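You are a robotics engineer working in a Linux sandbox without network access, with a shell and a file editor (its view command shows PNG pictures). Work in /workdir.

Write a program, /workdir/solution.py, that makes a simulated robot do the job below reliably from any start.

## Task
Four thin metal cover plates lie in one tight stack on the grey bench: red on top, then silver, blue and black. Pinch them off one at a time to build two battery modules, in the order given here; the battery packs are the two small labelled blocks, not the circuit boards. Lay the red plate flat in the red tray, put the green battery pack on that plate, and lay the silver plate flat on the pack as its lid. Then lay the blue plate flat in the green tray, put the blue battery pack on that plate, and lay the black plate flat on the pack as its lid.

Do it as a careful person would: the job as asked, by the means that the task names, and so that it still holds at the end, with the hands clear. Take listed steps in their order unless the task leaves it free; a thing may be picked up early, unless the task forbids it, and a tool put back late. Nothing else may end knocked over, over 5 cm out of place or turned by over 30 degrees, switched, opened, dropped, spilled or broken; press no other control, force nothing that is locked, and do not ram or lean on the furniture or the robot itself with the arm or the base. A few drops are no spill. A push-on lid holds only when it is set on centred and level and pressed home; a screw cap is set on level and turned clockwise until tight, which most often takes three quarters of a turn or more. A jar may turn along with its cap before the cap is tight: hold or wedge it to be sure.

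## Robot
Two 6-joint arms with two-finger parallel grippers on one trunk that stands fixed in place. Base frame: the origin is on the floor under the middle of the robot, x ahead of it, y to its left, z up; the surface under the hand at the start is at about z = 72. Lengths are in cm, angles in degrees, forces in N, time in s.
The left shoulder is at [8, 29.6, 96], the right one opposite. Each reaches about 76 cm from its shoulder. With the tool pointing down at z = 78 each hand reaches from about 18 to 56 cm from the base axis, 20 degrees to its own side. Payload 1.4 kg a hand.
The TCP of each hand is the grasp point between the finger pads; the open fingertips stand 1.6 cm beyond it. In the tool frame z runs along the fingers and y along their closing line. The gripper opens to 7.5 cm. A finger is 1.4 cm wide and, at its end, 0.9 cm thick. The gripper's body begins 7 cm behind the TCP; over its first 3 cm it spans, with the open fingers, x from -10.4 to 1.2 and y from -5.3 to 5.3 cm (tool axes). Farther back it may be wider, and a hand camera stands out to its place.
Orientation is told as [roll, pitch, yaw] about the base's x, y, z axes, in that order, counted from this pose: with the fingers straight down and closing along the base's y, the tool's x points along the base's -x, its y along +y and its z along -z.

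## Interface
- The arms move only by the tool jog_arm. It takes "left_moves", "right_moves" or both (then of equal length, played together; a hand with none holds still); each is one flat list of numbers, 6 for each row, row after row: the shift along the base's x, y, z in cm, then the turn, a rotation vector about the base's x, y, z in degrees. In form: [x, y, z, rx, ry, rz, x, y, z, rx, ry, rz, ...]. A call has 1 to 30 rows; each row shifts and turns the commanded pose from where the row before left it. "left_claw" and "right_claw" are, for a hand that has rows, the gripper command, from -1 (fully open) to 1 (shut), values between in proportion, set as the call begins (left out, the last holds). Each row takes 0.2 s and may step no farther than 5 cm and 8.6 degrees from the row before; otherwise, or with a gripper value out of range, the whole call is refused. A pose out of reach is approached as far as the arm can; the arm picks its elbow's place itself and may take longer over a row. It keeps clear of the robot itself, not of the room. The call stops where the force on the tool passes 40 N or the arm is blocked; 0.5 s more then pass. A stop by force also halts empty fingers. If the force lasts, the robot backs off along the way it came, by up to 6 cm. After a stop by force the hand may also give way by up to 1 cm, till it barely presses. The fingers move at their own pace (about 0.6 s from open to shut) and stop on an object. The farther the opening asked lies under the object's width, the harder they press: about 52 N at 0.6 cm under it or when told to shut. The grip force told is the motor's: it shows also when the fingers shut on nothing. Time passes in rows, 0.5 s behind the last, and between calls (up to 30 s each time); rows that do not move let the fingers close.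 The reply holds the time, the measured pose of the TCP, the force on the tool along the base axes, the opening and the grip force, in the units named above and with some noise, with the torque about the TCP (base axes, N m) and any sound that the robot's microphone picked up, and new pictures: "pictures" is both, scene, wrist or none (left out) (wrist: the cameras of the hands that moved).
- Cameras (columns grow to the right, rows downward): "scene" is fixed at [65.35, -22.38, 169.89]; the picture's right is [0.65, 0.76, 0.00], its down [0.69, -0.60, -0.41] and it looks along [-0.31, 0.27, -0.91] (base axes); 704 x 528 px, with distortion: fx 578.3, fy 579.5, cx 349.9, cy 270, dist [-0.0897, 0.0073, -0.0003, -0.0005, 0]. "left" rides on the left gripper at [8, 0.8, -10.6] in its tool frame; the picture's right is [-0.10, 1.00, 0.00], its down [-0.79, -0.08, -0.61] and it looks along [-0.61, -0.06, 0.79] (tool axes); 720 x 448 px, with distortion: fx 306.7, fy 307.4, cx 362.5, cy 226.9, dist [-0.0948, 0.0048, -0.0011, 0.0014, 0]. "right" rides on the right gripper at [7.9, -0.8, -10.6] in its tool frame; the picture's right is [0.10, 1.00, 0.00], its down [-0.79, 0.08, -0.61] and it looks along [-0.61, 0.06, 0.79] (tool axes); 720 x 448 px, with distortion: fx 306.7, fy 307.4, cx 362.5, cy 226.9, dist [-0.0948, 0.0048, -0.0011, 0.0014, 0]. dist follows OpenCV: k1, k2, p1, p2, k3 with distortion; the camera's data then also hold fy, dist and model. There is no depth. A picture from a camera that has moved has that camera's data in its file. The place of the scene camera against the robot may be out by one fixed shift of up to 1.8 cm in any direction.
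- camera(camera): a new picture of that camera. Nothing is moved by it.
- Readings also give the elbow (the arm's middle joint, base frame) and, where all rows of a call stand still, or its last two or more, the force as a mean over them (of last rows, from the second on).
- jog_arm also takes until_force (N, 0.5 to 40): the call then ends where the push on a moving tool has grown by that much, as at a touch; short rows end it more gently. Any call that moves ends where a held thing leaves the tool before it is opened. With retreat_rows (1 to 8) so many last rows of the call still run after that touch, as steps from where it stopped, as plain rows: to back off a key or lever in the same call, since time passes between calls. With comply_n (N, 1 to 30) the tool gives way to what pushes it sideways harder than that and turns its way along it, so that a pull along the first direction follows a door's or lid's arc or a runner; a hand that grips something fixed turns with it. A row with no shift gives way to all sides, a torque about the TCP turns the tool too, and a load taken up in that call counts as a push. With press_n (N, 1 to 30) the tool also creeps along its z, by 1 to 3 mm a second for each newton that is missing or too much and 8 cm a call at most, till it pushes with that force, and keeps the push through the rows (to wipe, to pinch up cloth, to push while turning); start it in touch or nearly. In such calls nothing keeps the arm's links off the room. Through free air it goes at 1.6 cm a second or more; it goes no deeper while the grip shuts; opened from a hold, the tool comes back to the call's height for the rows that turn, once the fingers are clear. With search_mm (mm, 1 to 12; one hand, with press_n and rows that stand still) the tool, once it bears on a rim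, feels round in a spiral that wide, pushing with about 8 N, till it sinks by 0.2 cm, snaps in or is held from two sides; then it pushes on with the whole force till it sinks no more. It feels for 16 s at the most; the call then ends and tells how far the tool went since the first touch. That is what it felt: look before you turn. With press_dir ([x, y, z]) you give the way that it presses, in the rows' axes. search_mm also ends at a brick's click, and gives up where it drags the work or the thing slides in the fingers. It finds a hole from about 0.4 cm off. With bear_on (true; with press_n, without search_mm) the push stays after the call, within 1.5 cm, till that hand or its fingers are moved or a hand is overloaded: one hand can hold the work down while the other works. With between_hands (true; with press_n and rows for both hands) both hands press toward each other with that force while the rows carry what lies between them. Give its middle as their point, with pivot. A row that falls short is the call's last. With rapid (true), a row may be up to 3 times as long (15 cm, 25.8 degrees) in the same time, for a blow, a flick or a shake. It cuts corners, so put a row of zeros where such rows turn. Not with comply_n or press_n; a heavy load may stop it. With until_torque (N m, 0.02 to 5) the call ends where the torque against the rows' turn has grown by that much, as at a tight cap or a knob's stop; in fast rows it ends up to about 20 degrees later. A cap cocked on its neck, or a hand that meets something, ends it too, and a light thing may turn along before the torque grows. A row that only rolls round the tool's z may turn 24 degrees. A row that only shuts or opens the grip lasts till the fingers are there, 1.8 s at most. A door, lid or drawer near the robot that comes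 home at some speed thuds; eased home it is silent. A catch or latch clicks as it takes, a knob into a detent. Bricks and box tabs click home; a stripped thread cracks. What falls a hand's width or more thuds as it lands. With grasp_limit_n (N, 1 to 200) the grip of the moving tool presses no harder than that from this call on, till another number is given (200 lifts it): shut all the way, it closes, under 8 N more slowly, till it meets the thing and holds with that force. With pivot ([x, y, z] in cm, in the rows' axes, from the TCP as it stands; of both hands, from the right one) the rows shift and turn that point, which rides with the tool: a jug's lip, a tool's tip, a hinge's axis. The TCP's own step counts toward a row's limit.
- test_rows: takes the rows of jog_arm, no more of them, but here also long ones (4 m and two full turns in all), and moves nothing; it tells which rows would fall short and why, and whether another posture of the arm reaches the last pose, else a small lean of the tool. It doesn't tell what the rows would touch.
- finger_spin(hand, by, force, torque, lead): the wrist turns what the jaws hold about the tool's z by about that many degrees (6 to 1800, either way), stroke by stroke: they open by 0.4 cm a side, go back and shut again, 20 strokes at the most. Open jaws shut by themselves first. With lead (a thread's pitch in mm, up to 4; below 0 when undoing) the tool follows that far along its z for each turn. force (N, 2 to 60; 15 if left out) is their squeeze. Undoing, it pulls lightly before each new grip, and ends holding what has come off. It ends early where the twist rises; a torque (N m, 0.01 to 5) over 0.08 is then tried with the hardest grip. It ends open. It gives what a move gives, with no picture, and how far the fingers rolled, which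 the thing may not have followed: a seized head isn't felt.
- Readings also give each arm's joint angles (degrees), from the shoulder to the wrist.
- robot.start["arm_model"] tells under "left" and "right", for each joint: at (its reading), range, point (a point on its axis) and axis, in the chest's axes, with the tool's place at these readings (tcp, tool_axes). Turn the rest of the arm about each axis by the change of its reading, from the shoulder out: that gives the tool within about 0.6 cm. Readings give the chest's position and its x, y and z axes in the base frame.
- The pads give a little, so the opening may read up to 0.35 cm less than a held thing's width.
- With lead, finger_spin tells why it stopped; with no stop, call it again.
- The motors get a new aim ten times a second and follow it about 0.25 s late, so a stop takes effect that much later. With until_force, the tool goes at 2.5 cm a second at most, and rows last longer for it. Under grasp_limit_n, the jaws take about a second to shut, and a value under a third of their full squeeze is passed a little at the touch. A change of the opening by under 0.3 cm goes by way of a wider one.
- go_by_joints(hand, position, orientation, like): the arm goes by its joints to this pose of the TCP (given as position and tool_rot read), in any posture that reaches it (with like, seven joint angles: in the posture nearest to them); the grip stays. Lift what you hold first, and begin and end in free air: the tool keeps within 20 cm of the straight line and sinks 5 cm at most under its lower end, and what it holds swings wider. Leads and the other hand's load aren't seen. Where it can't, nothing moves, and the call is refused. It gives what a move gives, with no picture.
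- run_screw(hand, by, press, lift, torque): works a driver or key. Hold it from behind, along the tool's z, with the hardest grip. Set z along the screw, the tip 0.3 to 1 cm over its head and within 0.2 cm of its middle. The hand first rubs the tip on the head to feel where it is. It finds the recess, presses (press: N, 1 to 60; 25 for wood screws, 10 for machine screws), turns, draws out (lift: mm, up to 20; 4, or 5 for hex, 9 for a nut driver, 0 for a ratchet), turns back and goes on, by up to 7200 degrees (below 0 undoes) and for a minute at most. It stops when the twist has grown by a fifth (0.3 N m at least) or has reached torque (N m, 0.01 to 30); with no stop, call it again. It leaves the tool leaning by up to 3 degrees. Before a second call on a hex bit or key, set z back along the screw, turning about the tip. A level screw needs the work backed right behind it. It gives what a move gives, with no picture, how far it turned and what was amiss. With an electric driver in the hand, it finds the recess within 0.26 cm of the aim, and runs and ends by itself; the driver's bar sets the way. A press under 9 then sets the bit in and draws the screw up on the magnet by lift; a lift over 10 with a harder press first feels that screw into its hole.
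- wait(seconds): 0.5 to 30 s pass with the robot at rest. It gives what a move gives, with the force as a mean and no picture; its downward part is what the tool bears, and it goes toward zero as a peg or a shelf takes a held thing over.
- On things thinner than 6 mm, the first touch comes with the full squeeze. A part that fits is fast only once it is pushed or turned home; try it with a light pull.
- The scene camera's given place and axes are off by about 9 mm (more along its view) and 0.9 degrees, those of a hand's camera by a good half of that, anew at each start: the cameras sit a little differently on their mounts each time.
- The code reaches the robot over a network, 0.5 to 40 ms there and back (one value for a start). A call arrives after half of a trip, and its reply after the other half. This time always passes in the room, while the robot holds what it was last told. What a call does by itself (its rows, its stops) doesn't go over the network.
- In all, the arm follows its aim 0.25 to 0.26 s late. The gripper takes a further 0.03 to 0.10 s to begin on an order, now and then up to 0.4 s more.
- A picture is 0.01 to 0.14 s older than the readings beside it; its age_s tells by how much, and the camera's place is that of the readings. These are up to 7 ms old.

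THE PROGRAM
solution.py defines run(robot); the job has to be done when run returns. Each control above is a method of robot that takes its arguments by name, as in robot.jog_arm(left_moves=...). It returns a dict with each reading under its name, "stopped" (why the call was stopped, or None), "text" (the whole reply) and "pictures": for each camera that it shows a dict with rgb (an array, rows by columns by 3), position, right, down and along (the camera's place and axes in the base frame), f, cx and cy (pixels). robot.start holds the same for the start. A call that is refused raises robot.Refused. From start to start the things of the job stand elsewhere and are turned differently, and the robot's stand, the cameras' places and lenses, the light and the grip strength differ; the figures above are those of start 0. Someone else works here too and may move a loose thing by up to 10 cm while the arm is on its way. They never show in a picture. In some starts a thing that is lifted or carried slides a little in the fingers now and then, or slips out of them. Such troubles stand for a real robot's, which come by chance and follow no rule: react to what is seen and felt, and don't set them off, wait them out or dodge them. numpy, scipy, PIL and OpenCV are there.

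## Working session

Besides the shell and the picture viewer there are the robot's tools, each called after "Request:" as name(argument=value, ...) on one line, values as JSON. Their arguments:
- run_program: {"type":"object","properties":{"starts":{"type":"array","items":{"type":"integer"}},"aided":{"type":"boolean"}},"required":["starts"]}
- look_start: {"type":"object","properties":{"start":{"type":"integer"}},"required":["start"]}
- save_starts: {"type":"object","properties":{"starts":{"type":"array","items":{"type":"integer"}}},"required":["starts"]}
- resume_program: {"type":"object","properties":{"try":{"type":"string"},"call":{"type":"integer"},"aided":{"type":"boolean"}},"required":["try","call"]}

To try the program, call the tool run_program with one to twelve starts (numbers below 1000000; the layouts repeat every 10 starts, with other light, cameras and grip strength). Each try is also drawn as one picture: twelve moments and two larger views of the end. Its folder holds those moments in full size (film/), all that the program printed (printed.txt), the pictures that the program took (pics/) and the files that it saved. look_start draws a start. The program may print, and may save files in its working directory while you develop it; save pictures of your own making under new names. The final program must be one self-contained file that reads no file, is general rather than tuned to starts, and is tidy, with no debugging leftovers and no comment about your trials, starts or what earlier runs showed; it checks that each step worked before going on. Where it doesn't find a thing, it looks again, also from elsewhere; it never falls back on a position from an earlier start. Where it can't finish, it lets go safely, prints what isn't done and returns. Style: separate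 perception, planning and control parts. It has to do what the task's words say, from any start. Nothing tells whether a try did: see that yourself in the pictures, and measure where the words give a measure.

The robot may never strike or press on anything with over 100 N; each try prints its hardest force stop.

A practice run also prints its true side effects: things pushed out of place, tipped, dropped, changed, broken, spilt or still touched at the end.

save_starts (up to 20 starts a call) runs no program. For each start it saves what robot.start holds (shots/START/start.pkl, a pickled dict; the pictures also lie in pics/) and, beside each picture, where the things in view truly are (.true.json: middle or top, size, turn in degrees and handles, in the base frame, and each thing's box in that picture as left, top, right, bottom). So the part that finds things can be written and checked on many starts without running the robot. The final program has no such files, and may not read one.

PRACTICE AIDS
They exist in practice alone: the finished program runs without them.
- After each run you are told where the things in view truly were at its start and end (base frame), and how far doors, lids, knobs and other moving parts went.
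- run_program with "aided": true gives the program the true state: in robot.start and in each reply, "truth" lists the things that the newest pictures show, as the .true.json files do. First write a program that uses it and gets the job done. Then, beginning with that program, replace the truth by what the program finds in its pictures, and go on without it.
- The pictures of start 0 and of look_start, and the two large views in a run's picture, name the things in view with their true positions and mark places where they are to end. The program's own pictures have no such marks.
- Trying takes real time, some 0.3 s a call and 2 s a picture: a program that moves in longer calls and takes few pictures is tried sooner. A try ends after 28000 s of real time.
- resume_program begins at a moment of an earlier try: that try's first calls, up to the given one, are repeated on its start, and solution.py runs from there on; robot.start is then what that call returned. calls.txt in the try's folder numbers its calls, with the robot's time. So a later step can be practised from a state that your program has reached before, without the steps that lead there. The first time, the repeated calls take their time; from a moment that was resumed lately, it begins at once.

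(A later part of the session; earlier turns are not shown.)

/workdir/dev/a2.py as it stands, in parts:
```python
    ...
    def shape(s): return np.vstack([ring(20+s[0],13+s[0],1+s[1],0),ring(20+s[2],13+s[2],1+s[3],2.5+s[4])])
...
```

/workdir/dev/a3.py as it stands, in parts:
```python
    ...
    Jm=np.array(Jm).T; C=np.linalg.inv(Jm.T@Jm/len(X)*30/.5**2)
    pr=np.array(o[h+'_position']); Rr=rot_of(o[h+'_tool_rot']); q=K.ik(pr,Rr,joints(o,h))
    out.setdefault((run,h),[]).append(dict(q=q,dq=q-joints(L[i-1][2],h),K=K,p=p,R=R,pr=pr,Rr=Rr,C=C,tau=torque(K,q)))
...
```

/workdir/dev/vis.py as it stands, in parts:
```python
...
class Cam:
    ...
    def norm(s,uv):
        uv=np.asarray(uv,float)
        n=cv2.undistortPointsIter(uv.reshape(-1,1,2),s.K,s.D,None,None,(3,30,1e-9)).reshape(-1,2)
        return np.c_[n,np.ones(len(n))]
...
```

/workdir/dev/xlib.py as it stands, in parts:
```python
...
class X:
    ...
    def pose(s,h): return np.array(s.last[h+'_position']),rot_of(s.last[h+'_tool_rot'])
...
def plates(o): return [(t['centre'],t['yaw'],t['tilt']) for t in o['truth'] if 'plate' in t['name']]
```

View /workdir/pics/a.png

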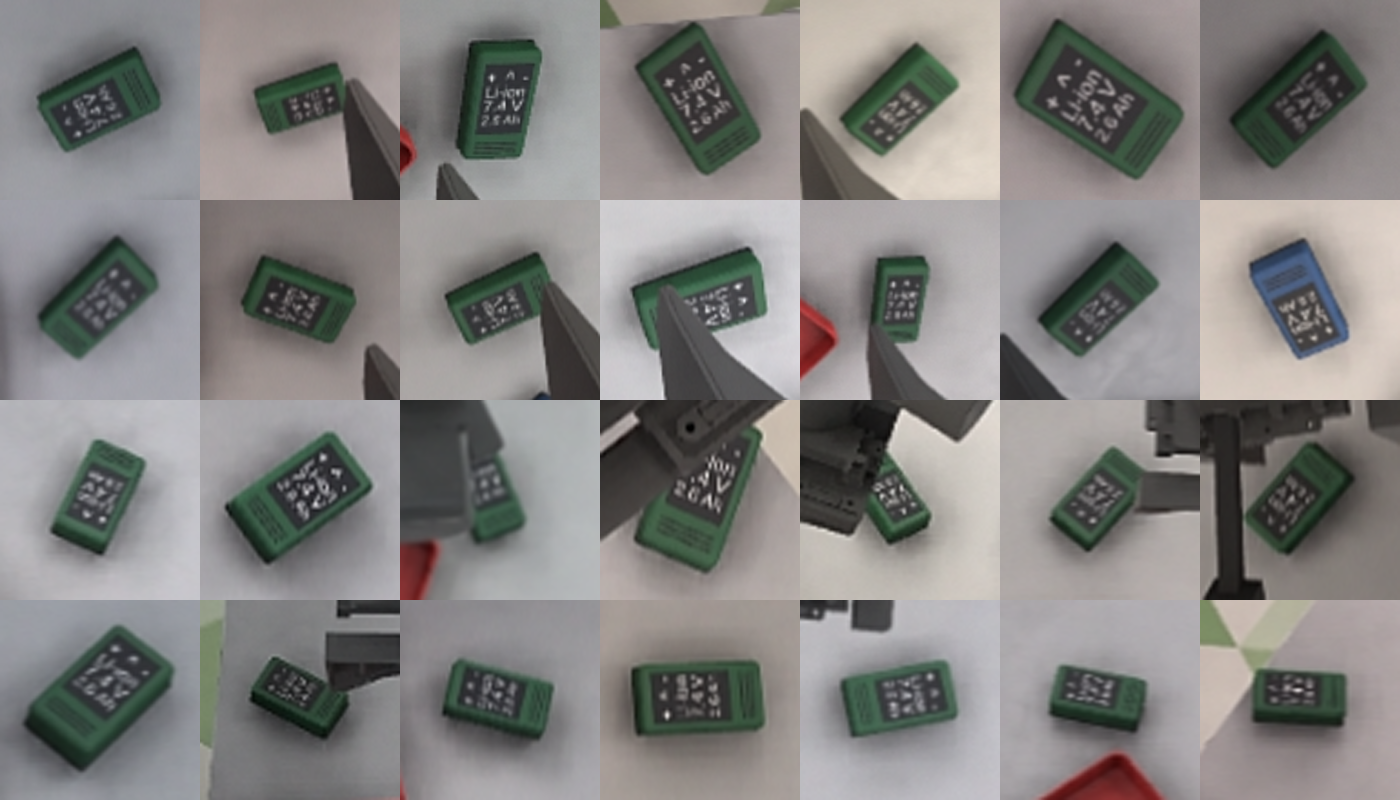

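```bash
df -h /workdir | tail -1; du -sh /workdir/runs; mkdir -p /workdir/src; cd /workdir/src; cat > 10_geometry.py <<'EOF'


# ---------------------------------------------------------------------------
# Geometry
# ---------------------------------------------------------------------------

def rotation(vector):
    """Matrix of a rotation vector in degrees."""
    return cv2.Rodrigues(np.radians(np.asarray(vector, float)))[0]


def rotation_vector(matrix):
    """Rotation vector, in degrees, of a matrix."""
    return Rotation.from_matrix(matrix).as_rotvec(degrees=True)


def attitude(yaw, lean=0.0, roll=0.0):
    """Axes turned by yaw, with the fingers leaning forward and the closing line rolled."""
    return rotation([0, 0, yaw]) @ rotation([0, -lean, 0]) @ rotation([roll, 0, 0])


def wrapped(angle, period=360.0):
    return (angle + period / 2) % period - period / 2


def skew(v):
    return np.array([[0, -v[2], v[1]], [v[2], 0, -v[0]], [-v[1], v[0], 0]])


def twist_transfer(offset):
    """Maps a small twist (cm, degrees) at one point to the same motion at a point that far away."""
    matrix = np.eye(6)
    matrix[:3, 3:] = -np.radians(skew(offset))
    return matrix


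def twist_axes(R):
    """Maps a twist given in the axes R to the axes that R is given in."""
    return np.kron(np.eye(2), R)


class Pose:
    """A rigid placement. Things have x along their length and z up; a hand has its origin between
    the fingertips, y along the closing line and z from the fingertips toward the wrist."""

    def __init__(self, p=(0.0, 0.0, 0.0), R=None):
        self.p = np.array(p, float)
        self.R = np.eye(3) if R is None else R

    @classmethod
    def level(cls, x, y, z, yaw):
        return cls([x, y, z], attitude(yaw))

    @classmethod
    def of_twist(cls, twist):
        return cls(twist[:3], rotation(twist[3:]))

    def __matmul__(self, other):
        if isinstance(other, Pose):
            return Pose(self.p + self.R @ other.p, self.R @ other.R)
        return np.asarray(other, float) @ self.R.T + self.p

    @property
    def inverse(self):
        return Pose(-self.R.T @ self.p, self.R.T)

    @property
    def twist(self):
        return np.r_[self.p, rotation_vector(self.R)]

    @property
    def yaw(self):
        return np.degrees(np.arctan2(self.R[1, 0], self.R[0, 0]))

    @property
    def tilt(self):
        return np.degrees(np.arccos(np.clip(self.R[2, 2], -1, 1)))

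    def shifted(self, shift):
        return Pose(self.p + shift, self.R)

    def raised(self, height):
        return self.shifted([0, 0, height])

    def turned(self, angle):
        """The same placement turned about its own z axis."""
        return Pose(self.p, self.R @ attitude(angle))

    def step_to(self, other):
        """Shift and turn, in the outer axes, that lead from this placement to the other."""
        return np.r_[other.p - self.p, rotation_vector(other.R @ self.R.T)]

    def distance(self, other):
        """Distance as seen from above."""
        return np.linalg.norm(self.p[:2] - other.p[:2])


class Chain:
    """The nominal kinematics of one arm, from joint angles to the hand."""

    MOVING = [0, 1, 3, 4, 5, 6]
    TOOL_IN_HAND = Pose([0, 0, TIP_BEYOND_TCP], np.diag([-1.0, 1.0, -1.0]))

    def __init__(self, start, side):
        model = start["arm_model"][side]
        chest = Pose(start["chest position"], nearest_rotation(np.transpose(start["chest axes"])))
        self.side = side
        self.rest = np.array(model["at"])[self.MOVING]
        self.limits = np.array(model["range"])[self.MOVING]
        self.points = chest @ np.array(model["point"])[self.MOVING]
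        axes = np.array(model["axis"])[self.MOVING] @ chest.R.T
        self.axes = axes / np.linalg.norm(axes, axis=1, keepdims=True)
        tool = chest @ Pose(model["tcp"], nearest_rotation(np.transpose(model["tool_axes"])))
        self.hand = tool @ self.TOOL_IN_HAND.inverse

    def forward(self, joints):
        """The hand, and the twist that one degree of each joint gives it."""
        link, axes, points = Pose(), [], []
        for axis, point, angle in zip(self.axes, self.points, joints - self.rest):
            axes.append(link.R @ axis)
            points.append(link @ point)
            turn = rotation(axis * angle)
            link = link @ Pose(point - turn @ point, turn)
        hand = link @ self.hand
        levers = np.radians(np.cross(axes, hand.p - np.array(points)))
        return hand, np.vstack([levers.T, np.transpose(axes)])

    def read_hand(self, reading):
        roll, pitch, yaw = reading[self.side + "_tool_rot"]
        R = attitude(yaw, -pitch, roll)
        return Pose(reading[self.side + "_position"] - TIP_BEYOND_TCP * R[:, 2], R)

    def read_joints(self, reading):
        """The joint angles, sharpened by the finer reading of the tool's position."""
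        joints = np.array(reading[self.side + "_joint angles"])[self.MOVING]
        hand, jacobian = self.forward(joints)
        weight = np.array([6.0, 6.0, 6.0, 1.0, 1.0, 1.0])
        system = np.vstack([jacobian * weight[:, None], np.eye(6)])
        error = np.r_[hand.step_to(self.read_hand(reading)) * weight, np.zeros(6)]
        return joints + np.linalg.lstsq(system, error, rcond=None)[0]


def nearest_rotation(matrix):
    left, _, right = np.linalg.svd(matrix)
    return left @ right
EOF
cat > 00_head.py <<'EOF'
"""Builds two battery modules from a tight stack of four thin cover plates.

Perception fits the outlines of the known things to the pictures and, from the same fits,
calibrates the soft arms and the cameras. Planning chooses grips and module headings that both arms
reach. Control moves an arm against its joint friction. The job does each step, looks whether it
worked, and redoes what did not. Lengths are in cm, angles in degrees, forces in N.
"""

from dataclasses import dataclass, field
from functools import cached_property
from itertools import product

import cv2
import numpy as np
from scipy.ndimage import map_coordinates
from scipy.spatial.transform import Rotation

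SIDES = ("left", "right")
BENCH_Z = 72.0
BENCH_AREA = ((20.0, 76.0), (-48.0, 52.0))
TIP_BEYOND_TCP = 1.6
FULL_OPENING = 7.5

PLATE_SIZE = (8.0, 5.0, 0.2)
PACK_SIZE = (7.0, 3.8, 2.2)
TRAY_SIZE = (20.0, 13.0, 2.5)
TRAY_FLOOR = 0.2
EOF
cat > 20_views.py <<'EOF'


# ---------------------------------------------------------------------------
# Perception: pictures
# ---------------------------------------------------------------------------

class View:
    """One picture with its lens, and the calibration's best guess of where it was taken from."""

    def __init__(self, camera, picture, joints=None, opening=None):
        self.camera, self.joints, self.opening = camera, joints, opening
        self.rgb = picture["rgb"]
        self.focal = np.array([picture["f"], picture.get("fy", picture["f"])])
        self.centre = np.array([picture["cx"], picture["cy"]])
        self.distortion = np.array(picture.get("dist", np.zeros(5)), float)
        self.pose = reported_pose(picture)
        self.doubt = np.zeros((6, 6))
        self.hidden = np.zeros(self.rgb.shape[:2], np.uint8)

    def pixels(self, local):
        """Pixels of points given in the camera's axes; far outside the picture where not in view."""
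        depth = np.maximum(local[..., 2], 1e-3)
        x, y = local[..., 0] / depth, local[..., 1] / depth
        r2 = x * x + y * y
        k1, k2, p1, p2, k3 = self.distortion
        radial = 1 + r2 * (k1 + r2 * (k2 + r2 * k3))
        bent = np.stack([x * radial + 2 * p1 * x * y + p2 * (r2 + 2 * x * x),
                         y * radial + 2 * p2 * x * y + p1 * (r2 + 2 * y * y)], -1)
        return np.where((r2 < 3.5)[..., None], bent * self.focal + self.centre, -1e4)

    def project(self, points):
        return self.pixels(self.pose.inverse @ points)

    def doubt_at(self, pose):
        """Covariance, in its own axes, that the camera's uncertainty lends to a thing's pose."""
        transfer = twist_axes(pose.R.T) @ twist_transfer(pose.p - self.pose.p)
        return transfer @ self.doubt @ transfer.T

    def hide(self, points, margin):
        """Marks the convex solid with these corners as blocking the view."""
        local = self.pose.inverse @ points
        local[:, 2] = np.maximum(local[:, 2], 0.56 * np.linalg.norm(local[:, :2], axis=1) + 1e-3)
        hull = cv2.convexHull(np.round(self.pixels(local)).astype(np.int32))
        cv2.fillConvexPoly(self.hidden, hull, 1)
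        cv2.polylines(self.hidden, [hull], True, 1, int(2 * margin) + 1)

    def sample(self, image, pixels):
        """The image at these pixels; not a number outside the picture and where it is hidden."""
        where = [pixels[..., 1], pixels[..., 0]]
        values = map_coordinates(image, where, order=1, cval=np.nan)
        values[map_coordinates(self.hidden, where, order=0) > 0] = np.nan
        return values

    @cached_property
    def balanced(self):
        """The picture scaled so that the grey of the bench is (1, 1, 1)."""
        image = self.rgb.astype(np.float32)
        colours = image[::5, ::5].reshape(-1, 3)
        light = colours.mean(1)
        greys = colours[(np.ptp(colours, axis=1) < 0.25 * light) & (light > np.median(light))]
        return image / np.median(greys if len(greys) else colours, axis=0).clip(1)

    @cached_property
    def light(self):
        return self.balanced.mean(2)

    @cached_property
    def chroma(self):
        red, green, blue = cv2.split(self.balanced)
        return {"red": red - np.maximum(green, blue),
                "green": green - np.maximum(red, 1.4 * blue - 0.4 * green),
                "blue": blue - np.maximum(red, 2 * green - blue)}

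    @cached_property
    def purity(self):
        """Per colour, above 1 where the picture shows that colour."""
        return {name: chroma / (COLOUR_THRESHOLD[name] * (self.light + 0.06))
                for name, chroma in self.chroma.items()}


COLOUR_THRESHOLD = {"red": 0.3, "green": 0.3, "blue": 0.3}


def reported_pose(picture):
    axes = np.transpose([picture["right"], picture["down"], picture["along"]])
    return Pose(picture["position"], nearest_rotation(axes))


def finger_solids(opening):
    """Corners, in the hand's axes, of the two fingers and the gripper's body."""
    finger = np.array([[-0.25, 0, 0], [0.25, 0, 0], [0, 0.3, 0], [0.7, 0, 1.6], [-0.4, 0.7, 2.4],
                       [2.2, 0, 7.8], [-1.2, 0, 7.0], [-1.2, 1.9, 6.2], [-1.2, 1.9, 7.6]])
    finger[:, 1] += opening / 2
    body = np.array(list(product((-1.2, 4.0), (-3.8, 3.8), (7.0, 10.0))))
    return [finger, finger * [1, -1, 1], body]


def fingertip_points(opening):
    """Where the outlines of the two fingers end, in the hand's axes."""
    return np.array([[-0.2, sign * (opening / 2 + 0.15), 0.0] for sign in (-1, 1)])


def find_fingertip(view, tip, root):
    """Pixel at which a finger's outline ends, or None unless it stands clear against the bench.
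    tip and root are the expected pixels of its end and of a point well inside it."""
    reach, zoom = 48, 6
    corner = np.round(tip).astype(int) - reach
    window = view.light[corner[1]:corner[1] + 2 * reach, corner[0]:corner[0] + 2 * reach]
    window = cv2.resize(window, None, fx=zoom, fy=zoom, interpolation=cv2.INTER_CUBIC)
    column, row = np.clip((root - corner) * zoom, 0, len(window) - 1).astype(int)
    threshold = 0.72 * np.percentile(window[:reach * zoom], 60)
    for _ in range(2):
        _, labels = cv2.connectedComponents((window < threshold).astype(np.uint8))
        near = labels[max(row - 10 * zoom, 0):row + 10 * zoom, max(column - 10 * zoom, 0):column + 10 * zoom]
        if not near.any():
            return None
        rows, columns = np.nonzero(labels == np.bincount(near[near > 0]).argmax())
        top = rows.min()
        middle = columns[rows < top + 3 * zoom].mean()
        if top < 9 * zoom or not 9 * zoom < middle < len(window) - 9 * zoom:
            return None
        beyond = window[top - 8 * zoom:top - 3 * zoom, int(middle) - 8 * zoom:int(middle) + 8 * zoom]
        inside = window[rows, columns][rows < top + 12 * zoom]
        threshold = (np.median(inside) + np.median(beyond)) / 2
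    width = np.count_nonzero(rows == top + 10 * zoom) / zoom
    if not 5 < width < 18 or beyond.std() > 0.05 * beyond.mean() or beyond.mean() < 1.3 * np.median(inside):
        return None
    return corner + np.array([middle + 0.5, top]) / zoom - 0.5
EOF
cat > ../dev/load.py <<'EOF'
import glob,pickle,os,json,sys
import numpy as np, cv2
np.set_printoptions(precision=2,suppress=True,linewidth=200)
SRC=''.join(open(f).read() for f in sorted(glob.glob('/workdir/src/[0-9]*.py')))
open('/tmp/sol_src.py','w').write(SRC)
exec(compile(SRC,'/tmp/sol_src.py','exec'))
def shot(s): return pickle.load(open(f'/workdir/shots/{s}/start.pkl','rb'))
def show(ims,cols=2,name='a'):
    ims=list(ims); H=max(i.shape[0] for i in ims); W=max(i.shape[1] for i in ims)
    ims=[cv2.copyMakeBorder(i,0,H-i.shape[0],0,W-i.shape[1],0) for i in ims]
    while len(ims)%cols: ims.append(np.zeros_like(ims[0]))
    cv2.imwrite(f'/workdir/pics/{name}.png',np.vstack([np.hstack(ims[k:k+cols]) for k in range(0,len(ims),cols)])[:,:,::-1])
EOF
cd ../dev; cat > a7.py <<'EOF'
from load import *
rows=[];ims=[]
for s in range(20):
    st=shot(s)
    for h in SIDES:
        ch=Chain(st,h); hand=ch.read_hand(st); v=View(h,st['pictures'][h]); op=st[h+'_opening']
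        tips=fingertip_points(op); px=[find_fingertip(v,v.project(hand@t),v.project(hand@(t+[0,np.sign(t[1])*.15,2.2]))) for t in tips]
        if any(p is None for p in px): continue
        K=np.array([[v.focal[0],0,v.centre[0]],[0,v.focal[1],v.centre[1]],[0,0,1]])
        n=np.c_[cv2.undistortPoints(np.array(px)[:,None],K,v.distortion)[:,0],[1,1]]; c=hand.inverse@v.pose; d=n@c.R.T
        P=c.p+d*(-c.p[2]/d[:,2])[:,None]; k=(op+.3)/(P[1,1]-P[0,1]); P=c.p+(P-c.p)*k
        rows.append(np.r_[P.mean(0),np.degrees((P[1,0]-P[0,0])/7.8),h=='left']); 
        if len(ims)<2:
            for S in finger_solids(op): v.hide(hand@S+(P.mean(0)-[-.2,0,0]),2)
            im=v.rgb.copy(); im[v.hidden>0,0]=160; ims.append(im)
rows=np.array(rows); print(len(rows))
for k in(0,1): print(rows[rows[:,4]==k].mean(0),rows[rows[:,4]==k].std(0),(rows[:,4]==k).sum())
show(ims)
EOF
python3 a7.py
```

```text
/dev/vda        252G  1.8G   80G   3% /
320M	/workdir/runs
10
[-0.47  0.29  0.08  0.24  0.  ] [0.29 0.17 0.43 0.25 0.  ] 4
[-0.89  0.13 -0.2  -0.34  1.  ] [0.53 0.28 0.61 0.48 0.  ] 6
```

View /workdir/pics/a.png

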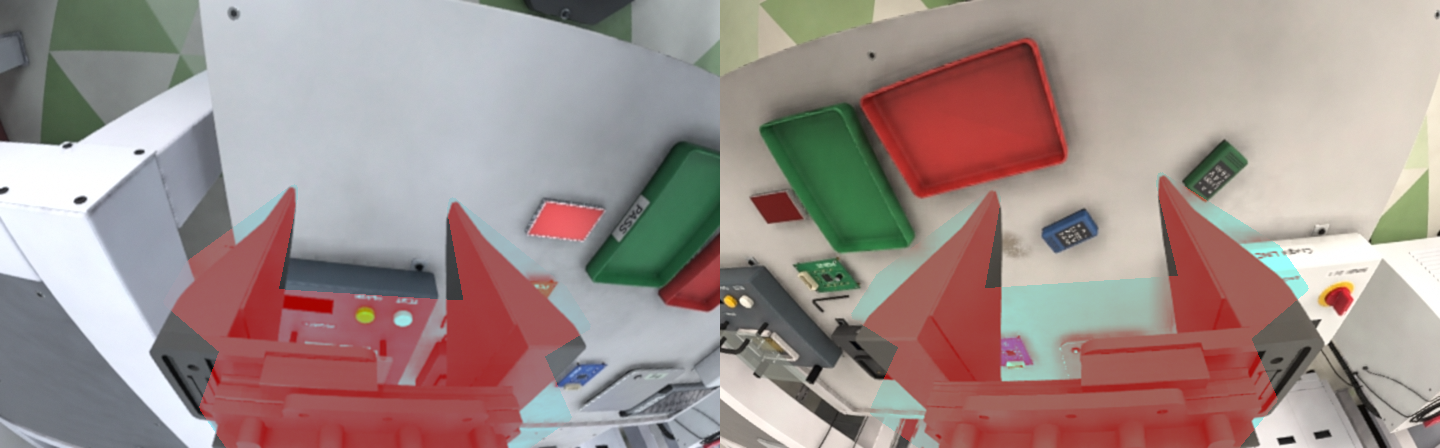

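```bash
cd /workdir; ls; ls src dev runs; cat src/00_head.py src/10_geometry.py
```

```text
dev
pics
runs
shots
solution.py
src
start0
dev:
D.pkl
E.pkl
a1.py
a2.py
a3.py
a4.py
a5.py
a6.py
a7.py
e1.py
e2.py
e3.py
kin.py
load.py
sil.py
vis.py
xlib.py

runs:
002_start0
003_start0
004_start0
004_start17
004_start27
004_start7

src:
00_head.py
10_geometry.py
20_views.py
"""Builds two battery modules from a tight stack of four thin cover plates.

Perception fits the outlines of the known things to the pictures and, from the same fits,
calibrates the soft arms and the cameras. Planning chooses grips and module headings that both arms
reach. Control moves an arm against its joint friction. The job does each step, looks whether it
worked, and redoes what did not. Lengths are in cm, angles in degrees, forces in N.
"""

from dataclasses import dataclass, field
from functools import cached_property
from itertools import product

import cv2
import numpy as np
from scipy.ndimage import map_coordinates
from scipy.spatial.transform import Rotation

SIDES = ("left", "right")
BENCH_Z = 72.0
BENCH_AREA = ((20.0, 76.0), (-48.0, 52.0))
TIP_BEYOND_TCP = 1.6
FULL_OPENING = 7.5

PLATE_SIZE = (8.0, 5.0, 0.2)
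PACK_SIZE = (7.0, 3.8, 2.2)
TRAY_SIZE = (20.0, 13.0, 2.5)
TRAY_FLOOR = 0.2


# ---------------------------------------------------------------------------
# Geometry
# ---------------------------------------------------------------------------

def rotation(vector):
    """Matrix of a rotation vector in degrees."""
    return cv2.Rodrigues(np.radians(np.asarray(vector, float)))[0]


def rotation_vector(matrix):
    """Rotation vector, in degrees, of a matrix."""
    return Rotation.from_matrix(matrix).as_rotvec(degrees=True)


def attitude(yaw, lean=0.0, roll=0.0):
    """Axes turned by yaw, with the fingers leaning forward and the closing line rolled."""
    return rotation([0, 0, yaw]) @ rotation([0, -lean, 0]) @ rotation([roll, 0, 0])


def wrapped(angle, period=360.0):
    return (angle + period / 2) % period - period / 2


def skew(v):
    return np.array([[0, -v[2], v[1]], [v[2], 0, -v[0]], [-v[1], v[0], 0]])


def twist_transfer(offset):
    """Maps a small twist (cm, degrees) at one point to the same motion at a point that far away."""
    matrix = np.eye(6)
    matrix[:3, 3:] = -np.radians(skew(offset))
    return matrix


def twist_axes(R):
    """Maps a twist given in the axes R to the axes that R is given in."""
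    return np.kron(np.eye(2), R)


class Pose:
    """A rigid placement. Things have x along their length and z up; a hand has its origin between
    the fingertips, y along the closing line and z from the fingertips toward the wrist."""

    def __init__(self, p=(0.0, 0.0, 0.0), R=None):
        self.p = np.array(p, float)
        self.R = np.eye(3) if R is None else R

    @classmethod
    def level(cls, x, y, z, yaw):
        return cls([x, y, z], attitude(yaw))

    @classmethod
    def of_twist(cls, twist):
        return cls(twist[:3], rotation(twist[3:]))

    def __matmul__(self, other):
        if isinstance(other, Pose):
            return Pose(self.p + self.R @ other.p, self.R @ other.R)
        return np.asarray(other, float) @ self.R.T + self.p

    @property
    def inverse(self):
        return Pose(-self.R.T @ self.p, self.R.T)

    @property
    def twist(self):
        return np.r_[self.p, rotation_vector(self.R)]

    @property
    def yaw(self):
        return np.degrees(np.arctan2(self.R[1, 0], self.R[0, 0]))

    @property
    def tilt(self):
        return np.degrees(np.arccos(np.clip(self.R[2, 2], -1, 1)))

    def shifted(self, shift):
        return Pose(self.p + shift, self.R)

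    def raised(self, height):
        return self.shifted([0, 0, height])

    def turned(self, angle):
        """The same placement turned about its own z axis."""
        return Pose(self.p, self.R @ attitude(angle))

    def step_to(self, other):
        """Shift and turn, in the outer axes, that lead from this placement to the other."""
        return np.r_[other.p - self.p, rotation_vector(other.R @ self.R.T)]

    def distance(self, other):
        """Distance as seen from above."""
        return np.linalg.norm(self.p[:2] - other.p[:2])


class Chain:
    """The nominal kinematics of one arm, from joint angles to the hand."""

    MOVING = [0, 1, 3, 4, 5, 6]
    TOOL_IN_HAND = Pose([0, 0, TIP_BEYOND_TCP], np.diag([-1.0, 1.0, -1.0]))

    def __init__(self, start, side):
        model = start["arm_model"][side]
        chest = Pose(start["chest position"], nearest_rotation(np.transpose(start["chest axes"])))
        self.side = side
        self.rest = np.array(model["at"])[self.MOVING]
        self.limits = np.array(model["range"])[self.MOVING]
        self.points = chest @ np.array(model["point"])[self.MOVING]
        axes = np.array(model["axis"])[self.MOVING] @ chest.R.T
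        self.axes = axes / np.linalg.norm(axes, axis=1, keepdims=True)
        tool = chest @ Pose(model["tcp"], nearest_rotation(np.transpose(model["tool_axes"])))
        self.hand = tool @ self.TOOL_IN_HAND.inverse

    def forward(self, joints):
        """The hand, and the twist that one degree of each joint gives it."""
        link, axes, points = Pose(), [], []
        for axis, point, angle in zip(self.axes, self.points, joints - self.rest):
            axes.append(link.R @ axis)
            points.append(link @ point)
            turn = rotation(axis * angle)
            link = link @ Pose(point - turn @ point, turn)
        hand = link @ self.hand
        levers = np.radians(np.cross(axes, hand.p - np.array(points)))
        return hand, np.vstack([levers.T, np.transpose(axes)])

    def read_hand(self, reading):
        roll, pitch, yaw = reading[self.side + "_tool_rot"]
        R = attitude(yaw, -pitch, roll)
        return Pose(reading[self.side + "_position"] - TIP_BEYOND_TCP * R[:, 2], R)

    def read_joints(self, reading):
        """The joint angles, sharpened by the finer reading of the tool's position."""
        joints = np.array(reading[self.side + "_joint angles"])[self.MOVING]
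        hand, jacobian = self.forward(joints)
        weight = np.array([6.0, 6.0, 6.0, 1.0, 1.0, 1.0])
        system = np.vstack([jacobian * weight[:, None], np.eye(6)])
        error = np.r_[hand.step_to(self.read_hand(reading)) * weight, np.zeros(6)]
        return joints + np.linalg.lstsq(system, error, rcond=None)[0]


def nearest_rotation(matrix):
    left, _, right = np.linalg.svd(matrix)
    return left @ right
```

```bash
cd /workdir; cat src/20_views.py; cat dev/load.py; cat dev/sil.py
```

```text
# ---------------------------------------------------------------------------
# Perception: pictures
# ---------------------------------------------------------------------------

class View:
    """One picture with its lens, and the calibration's best guess of where it was taken from."""

    def __init__(self, camera, picture, joints=None, opening=None):
        self.camera, self.joints, self.opening = camera, joints, opening
        self.rgb = picture["rgb"]
        self.focal = np.array([picture["f"], picture.get("fy", picture["f"])])
        self.centre = np.array([picture["cx"], picture["cy"]])
        self.distortion = np.array(picture.get("dist", np.zeros(5)), float)
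        self.pose = reported_pose(picture)
        self.doubt = np.zeros((6, 6))
        self.hidden = np.zeros(self.rgb.shape[:2], np.uint8)

    def pixels(self, local):
        """Pixels of points given in the camera's axes; far outside the picture where not in view."""
        depth = np.maximum(local[..., 2], 1e-3)
        x, y = local[..., 0] / depth, local[..., 1] / depth
        r2 = x * x + y * y
        k1, k2, p1, p2, k3 = self.distortion
        radial = 1 + r2 * (k1 + r2 * (k2 + r2 * k3))
        bent = np.stack([x * radial + 2 * p1 * x * y + p2 * (r2 + 2 * x * x),
                         y * radial + 2 * p2 * x * y + p1 * (r2 + 2 * y * y)], -1)
        return np.where((r2 < 3.5)[..., None], bent * self.focal + self.centre, -1e4)

    def project(self, points):
        return self.pixels(self.pose.inverse @ points)

    def doubt_at(self, pose):
        """Covariance, in its own axes, that the camera's uncertainty lends to a thing's pose."""
        transfer = twist_axes(pose.R.T) @ twist_transfer(pose.p - self.pose.p)
        return transfer @ self.doubt @ transfer.T

    def hide(self, points, margin):
        """Marks the convex solid with these corners as blocking the view."""
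        local = self.pose.inverse @ points
        local[:, 2] = np.maximum(local[:, 2], 0.56 * np.linalg.norm(local[:, :2], axis=1) + 1e-3)
        hull = cv2.convexHull(np.round(self.pixels(local)).astype(np.int32))
        cv2.fillConvexPoly(self.hidden, hull, 1)
        cv2.polylines(self.hidden, [hull], True, 1, int(2 * margin) + 1)

    def sample(self, image, pixels):
        """The image at these pixels; not a number outside the picture and where it is hidden."""
        where = [pixels[..., 1], pixels[..., 0]]
        values = map_coordinates(image, where, order=1, cval=np.nan)
        values[map_coordinates(self.hidden, where, order=0) > 0] = np.nan
        return values

    @cached_property
    def balanced(self):
        """The picture scaled so that the grey of the bench is (1, 1, 1)."""
        image = self.rgb.astype(np.float32)
        colours = image[::5, ::5].reshape(-1, 3)
        light = colours.mean(1)
        greys = colours[(np.ptp(colours, axis=1) < 0.25 * light) & (light > np.median(light))]
        return image / np.median(greys if len(greys) else colours, axis=0).clip(1)

    @cached_property
    def light(self):
        return self.balanced.mean(2)

    @cached_property
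    def chroma(self):
        red, green, blue = cv2.split(self.balanced)
        return {"red": red - np.maximum(green, blue),
                "green": green - np.maximum(red, 1.4 * blue - 0.4 * green),
                "blue": blue - np.maximum(red, 2 * green - blue)}

    @cached_property
    def purity(self):
        """Per colour, above 1 where the picture shows that colour."""
        return {name: chroma / (COLOUR_THRESHOLD[name] * (self.light + 0.06))
                for name, chroma in self.chroma.items()}


COLOUR_THRESHOLD = {"red": 0.3, "green": 0.3, "blue": 0.3}


def reported_pose(picture):
    axes = np.transpose([picture["right"], picture["down"], picture["along"]])
    return Pose(picture["position"], nearest_rotation(axes))


def finger_solids(opening):
    """Corners, in the hand's axes, of the two fingers and the gripper's body."""
    finger = np.array([[-0.25, 0, 0], [0.25, 0, 0], [0, 0.3, 0], [0.7, 0, 1.6], [-0.4, 0.7, 2.4],
                       [2.2, 0, 7.8], [-1.2, 0, 7.0], [-1.2, 1.9, 6.2], [-1.2, 1.9, 7.6]])
    finger[:, 1] += opening / 2
    body = np.array(list(product((-1.2, 4.0), (-3.8, 3.8), (7.0, 10.0))))
    return [finger, finger * [1, -1, 1], body]


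def fingertip_points(opening):
    """Where the outlines of the two fingers end, in the hand's axes."""
    return np.array([[-0.2, sign * (opening / 2 + 0.15), 0.0] for sign in (-1, 1)])


def find_fingertip(view, tip, root):
    """Pixel at which a finger's outline ends, or None unless it stands clear against the bench.
    tip and root are the expected pixels of its end and of a point well inside it."""
    reach, zoom = 48, 6
    corner = np.round(tip).astype(int) - reach
    window = view.light[corner[1]:corner[1] + 2 * reach, corner[0]:corner[0] + 2 * reach]
    window = cv2.resize(window, None, fx=zoom, fy=zoom, interpolation=cv2.INTER_CUBIC)
    column, row = np.clip((root - corner) * zoom, 0, len(window) - 1).astype(int)
    threshold = 0.72 * np.percentile(window[:reach * zoom], 60)
    for _ in range(2):
        _, labels = cv2.connectedComponents((window < threshold).astype(np.uint8))
        near = labels[max(row - 10 * zoom, 0):row + 10 * zoom, max(column - 10 * zoom, 0):column + 10 * zoom]
        if not near.any():
            return None
        rows, columns = np.nonzero(labels == np.bincount(near[near > 0]).argmax())
        top = rows.min()
        middle = columns[rows < top + 3 * zoom].mean()
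        if top < 9 * zoom or not 9 * zoom < middle < len(window) - 9 * zoom:
            return None
        beyond = window[top - 8 * zoom:top - 3 * zoom, int(middle) - 8 * zoom:int(middle) + 8 * zoom]
        inside = window[rows, columns][rows < top + 12 * zoom]
        threshold = (np.median(inside) + np.median(beyond)) / 2
    width = np.count_nonzero(rows == top + 10 * zoom) / zoom
    if not 5 < width < 18 or beyond.std() > 0.05 * beyond.mean() or beyond.mean() < 1.3 * np.median(inside):
        return None
    return corner + np.array([middle + 0.5, top]) / zoom - 0.5
import glob,pickle,os,json,sys
import numpy as np, cv2
np.set_printoptions(precision=2,suppress=True,linewidth=200)
SRC=''.join(open(f).read() for f in sorted(glob.glob('/workdir/src/[0-9]*.py')))
open('/tmp/sol_src.py','w').write(SRC)
exec(compile(SRC,'/tmp/sol_src.py','exec'))
def shot(s): return pickle.load(open(f'/workdir/shots/{s}/start.pkl','rb'))
def show(ims,cols=2,name='a'):
    ims=list(ims); H=max(i.shape[0] for i in ims); W=max(i.shape[1] for i in ims)
    ims=[cv2.copyMakeBorder(i,0,H-i.shape[0],0,W-i.shape[1],0) for i in ims]
    while len(ims)%cols: ims.append(np.zeros_like(ims[0]))
    cv2.imwrite(f'/workdir/pics/{name}.png',np.vstack([np.hstack(ims[k:k+cols]) for k in range(0,len(ims),cols)])[:,:,::-1])
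from vis import *
from kin import *
def ring(L,W,r,z):
    a=np.radians(np.linspace(0,90,4)); out=[]
    for k,(i,j) in enumerate(((1,1),(-1,1),(-1,-1),(1,-1))):
        out+= [[i*(L/2-r)+r*np.cos(t+k*np.pi/2),j*(W/2-r)+r*np.sin(t+k*np.pi/2),z] for t in a]
    return np.array(out)
def place(P,c,yaw): return P@Rot.from_euler('z',yaw,degrees=True).as_matrix().T+c
def outline(cam,P,step=4.):
    Pc=(P-cam.p)@cam.R
    if Pc[:,2].min()<1: return None
    n=Pc[:,:2]/Pc[:,2:]
    k=cv2.convexHull(n.astype(np.float32),returnPoints=False)[:,0]
    A,B=k,np.roll(k,-1); ln=np.linalg.norm(n[A]-n[B],axis=1)*cam.K[0,0]; cs=np.r_[0,np.cumsum(ln)]
    s=np.arange(step/2,cs[-1],step); e=np.searchsorted(cs,s)-1; t=(s-cs[e])/ln[e]
    za,zb=Pc[A[e],2],Pc[B[e],2]; t=t*za/(t*za+(1-t)*zb)
    W=np.zeros((len(s),len(P))); W[np.arange(len(s)),A[e]]=1-t; W[np.arange(len(s)),B[e]]+=t
    X=W@P; d=P[B[e]]-P[A[e]]; uv=cam.proj(X); tg=cam.proj(X+d*1e-3)-uv; tg/=np.linalg.norm(tg,axis=1)[:,None]
    nr=np.c_[tg[:,1],-tg[:,0]]
    ok=np.linalg.norm(((X-cam.p)@cam.R)[:,:2]/((X-cam.p)@cam.R)[:,2:],axis=1)<1.8
    return W[ok],uv[ok],nr[ok]
def fmask(cam0,o,h,grow=22):
    p=np.array(o[h+'_position']); R=rot_of(o[h+'_tool_rot']); op=o[h+'_opening']/2
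    m=np.zeros(cam0.rgb.shape[:2],np.uint8)
    for s in(-1,1):
        P=np.array([[0,0,1.6],[0,.3,1.6],[-.7,0,0],[-1.9,0,-6],[1.2,1.7,-5.5],[1.2,0,-5.5]]); P[:,1]=s*(P[:,1]+op)
        cv2.fillConvexPoly(m,cv2.convexHull(cam0.proj(p+P@R.T).astype(np.int32)),1)
    m[345:,200:540]=1
    return cv2.dilate(m,cv2.getStructuringElement(2,(2*grow+1,)*2))
def chroma(rgb):
    im=rgb.astype(np.float32); s=im[::6,::6].reshape(-1,3); l=s.mean(1)
    g=s[(np.ptp(s,axis=1)<.25*l)&(l>np.percentile(l,50))&(l<245)]
    w=np.median(g/g.mean(1)[:,None],0); im=im/w
    return dict(red=im[...,0]-(im[...,1]+im[...,2])/2,green=im[...,1]-im[...,0],blue=im[...,2]-im[...,0])
def measure(f,mask,uv,nr,rng):
    s=np.arange(-rng-3,rng+3.01,.5); S=uv[:,None]+nr[:,None]*s[None,:,None]
    pr=map_coordinates(f,[S[...,1],S[...,0]],order=1,cval=np.nan)
    pr[map_coordinates(mask,[S[...,1],S[...,0]],order=0)>0]=np.nan
    g=(pr[:,4:-8]-pr[:,8:-4]); ins=pr[:,:-12]; out=pr[:,12:]
    sc=np.nan_to_num(np.where((out<.35*ins)&(ins>12)&(out>-12),g,0))
    s=s[6:-6]; k=np.argmax(sc*np.exp(-.5*(s/rng)**2),1); k=np.clip(k,1,len(s)-2); i=np.arange(len(uv))
    a,b,c=g[i,k-1],g[i,k],g[i,k+1]
    with np.errstate(all='ignore'): o=s[k]+.5*np.clip(.5*(a-c)/(a-2*b+c),-1,1)
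    return o,(sc[i,k]>5)&np.isfinite(o)
def solve_cam(cam,mask,objs,rngs=(45,30,20,12,8,5,3,3)):
    p0,R0=cam.p.copy(),cam.R.copy(); F=chroma(cam.rgb); x=np.zeros(6)
    def st(x): cam.p=p0+x[:3]; cam.R=Rot.from_rotvec(x[3:],degrees=True).as_matrix()@R0
    for rng in rngs:
        obs=[]
        for name,P,col in objs:
            ol=outline(cam,P)
            if ol is None or not len(ol[0]): continue
            W,uv,nr=ol; o,ok=measure(F[col],mask,uv,nr,rng)
            obs.append((name,W[ok],(uv+nr*o[:,None])[ok],nr[ok],W[ok]@P))
        X,U,N=[np.vstack([b[k] for b in obs]) for k in(4,2,3)]
        def res(x): st(x); return np.r_[((cam.proj(X)-U)*N).sum(1)/max(.5,rng/5),x[:3]/1.5,x[3:]/3]
        r=least_squares(res,x,loss='cauchy'); x=r.x; st(x)
    return obs,r.fun[:-6]*max(.5,rng/5),np.sqrt(np.diag(np.linalg.inv(r.jac.T@r.jac)))
TRAY=np.vstack([ring(19.6,12.6,1.,0),ring(20,13,1.,2.5)])
```

```bash
cd /workdir; cat dev/xlib.py; cat dev/e3.py; cat dev/a7.py
```

```text
import numpy as np, pickle, cv2, time
from scipy.spatial.transform import Rotation as Rot
R0=np.diag([-1.,1.,-1.])
def rot_of(rpy): return Rot.from_euler('xyz',rpy,degrees=True).as_matrix()@R0
def rpy_of(R): return Rot.from_matrix(R@R0).as_euler('xyz',degrees=True)
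def grip_rot(yaw,lean=0,roll=0): return rot_of([roll,-lean,yaw])
class X:
    def __init__(s,robot):
        s.r=robot; s.last=robot.start; s.log=[('start',{},robot.start)]
        s.cmd={h:(np.array(robot.start[h+'_position']),rot_of(robot.start[h+'_tool_rot'])) for h in ('left','right')}
    def call(s,name,tag='',**k):
        o=getattr(s.r,name)(**k)
        s.log.append((tag,dict(k,name=name,cmd={h:(v[0].copy(),v[1].copy()) for h,v in s.cmd.items()}),o))
        if 'right_position' in o: s.last=o
        return o
    def pose(s,h): return np.array(s.last[h+'_position']),rot_of(s.last[h+'_tool_rot'])
    def show(s,h,tag=''):
        o=s.last
        print(len(s.log)-1,tag,'t',o['time_s'],'cmd',np.round(s.cmd[h][0],2),np.round(rpy_of(s.cmd[h][1]),1),'pos',o[h+'_position'],o[h+'_tool_rot'],'F',o[h+'_contact_force'],'op',o[h+'_opening'],o[h+'_grasp_force'],o['stopped'] or '')
    def to(s,h,p=None,R=None,step=3.,rstep=7.,hold=0,claw=None,tag='',n=None,show=True,**k):
        p0,R0_=s.cmd[h]
        p=p0 if p is None else np.array(p,float); R=R0_ if R is None else R
        d=p-p0; w=Rot.from_matrix(R@R0_.T).as_rotvec(degrees=True)
        n=n or int(max(1,np.ceil(np.linalg.norm(d)/step),np.ceil(np.linalg.norm(w)/rstep)))
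        rows=list(np.r_[d,w]/n)*n+[0.]*6*hold
        s.cmd[h]=(p,R)
        k[h+'_moves']=[float(v) for v in rows]
        if claw is not None: k[h+'_claw']=float(claw)
        o=s.call('jog_arm',tag,**k)
        if show: s.show(h,tag)
        return o
    def by(s,h,d,**k): return s.to(h,s.cmd[h][0]+np.array(d,float),**k)
    def settle(s,h,p,R,it=3,**k):
        for i in range(it):
            q,Q=s.pose(h)
            s.to(h,s.cmd[h][0]+np.array(p)-q,R@Q.T@s.cmd[h][1],hold=1,**k)
    def save(s): pickle.dump(s.log,open('log.pkl','wb'))
def claw(op): return 1-2*op/7.5
def land(x,h,p,R,tries=5,rise=1.2,tol=0.025,quiet=True):
    p=np.array(p,float)
    if not hasattr(x,'lag'): x.lag=(np.array([-.15,-.1,-.55]),Rot.from_euler('y',.7,degrees=True).as_matrix())
    for i in range(tries):
        C=p+x.lag[0]; CR=x.lag[1]@R
        x.to(h,C+[0,0,rise],CR,show=False,hold=1,tag='rise')
        x.to(h,C,n=5,hold=1,show=not quiet,tag='land')
        q,Q=x.pose(h); e=p-q; er=Rot.from_matrix(R@Q.T).as_rotvec(degrees=True)
        if abs(e[2])<tol and np.abs(e[:2]).max()<.12 and np.abs(er).max()<.35: break
        x.lag=(x.lag[0]+e*.8,Rot.from_rotvec(er*.8,degrees=True).as_matrix()@x.lag[1])
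    x.show(h,'landed after %d'%(i+1))
def plates(o): return [(t['centre'],t['yaw'],t['tilt']) for t in o['truth'] if 'plate' in t['name']]
def run(robot):
    x=X(robot)
    rng=np.random.default_rng(int(abs(robot.start['left_position'][0])*100))
    T={t['name']:t for t in robot.start['truth']}
    trays=[np.array(T[n]['centre']) for n in ('green pass tray','red rework tray')]
    try:
        for h,sg in (('right',-1),('left',1)):
            oth='left' if h=='right' else 'right'
            x.to(oth,[32,-sg*45,95],grip_rot(0),step=4,show=False)
            K=Kin(robot.start,h); n=0
            x.to(h,[36,sg*36,88],grip_rot(0),step=4,hold=1,pictures='both',tag='fing')
            x.to(h,claw=claw(0),hold=3,pictures='wrist',tag='fing')
            x.to(h,claw=-1,hold=1,show=False)
            while n<18:
                c=trays[rng.integers(2)]
                rad=np.degrees(np.arctan2(c[1]-sg*30,c[0]-6))
                yaw=rad+rng.uniform(-85,85); lean=rng.choice([0,0,15,30]); 
                a=np.radians(yaw)
                p=c+np.r_[rng.uniform(-3,3,2)+np.array([np.cos(a),np.sin(a)])*(-8+lean*-.2),rng.uniform(7,14)]
                R=grip_rot(yaw,lean)
                q=K.ik(p,R,[sg*-rad,40,90,40,90,0]); pp,RR=K.fk(q)
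                if np.abs(pp-p).max()>.01 or (q<K.rng[:,0]+8).any() or (q>K.rng[:,1]-8).any() or q[2]<30 or p[0]<28: continue
                if np.linalg.norm(Rot.from_matrix(R@x.cmd[h][1].T).as_rotvec(degrees=True))>120: continue
                x.to(h,p,R,hold=2,step=4,pictures='wrist',tag='survey',show=False); n+=1
                if x.last['stopped']: x.show(h); return
            x.to(h,x.cmd[h][0]+[0,0,5],show=False)
    finally:
        x.save()
from load import *
rows=[];ims=[]
for s in range(20):
    st=shot(s)
    for h in SIDES:
        ch=Chain(st,h); hand=ch.read_hand(st); v=View(h,st['pictures'][h]); op=st[h+'_opening']
        tips=fingertip_points(op); px=[find_fingertip(v,v.project(hand@t),v.project(hand@(t+[0,np.sign(t[1])*.15,2.2]))) for t in tips]
        if any(p is None for p in px): continue
        K=np.array([[v.focal[0],0,v.centre[0]],[0,v.focal[1],v.centre[1]],[0,0,1]])
        n=np.c_[cv2.undistortPoints(np.array(px)[:,None],K,v.distortion)[:,0],[1,1]]; c=hand.inverse@v.pose; d=n@c.R.T
        P=c.p+d*(-c.p[2]/d[:,2])[:,None]; k=(op+.3)/(P[1,1]-P[0,1]); P=c.p+(P-c.p)*k
        rows.append(np.r_[P.mean(0),np.degrees((P[1,0]-P[0,0])/7.8),h=='left']); 
        if len(ims)<2:
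            for S in finger_solids(op): v.hide(hand@S+(P.mean(0)-[-.2,0,0]),2)
            im=v.rgb.copy(); im[v.hidden>0,0]=160; ims.append(im)
rows=np.array(rows); print(len(rows))
for k in(0,1): print(rows[rows[:,4]==k].mean(0),rows[rows[:,4]==k].std(0),(rows[:,4]==k).sum())
show(ims)
```

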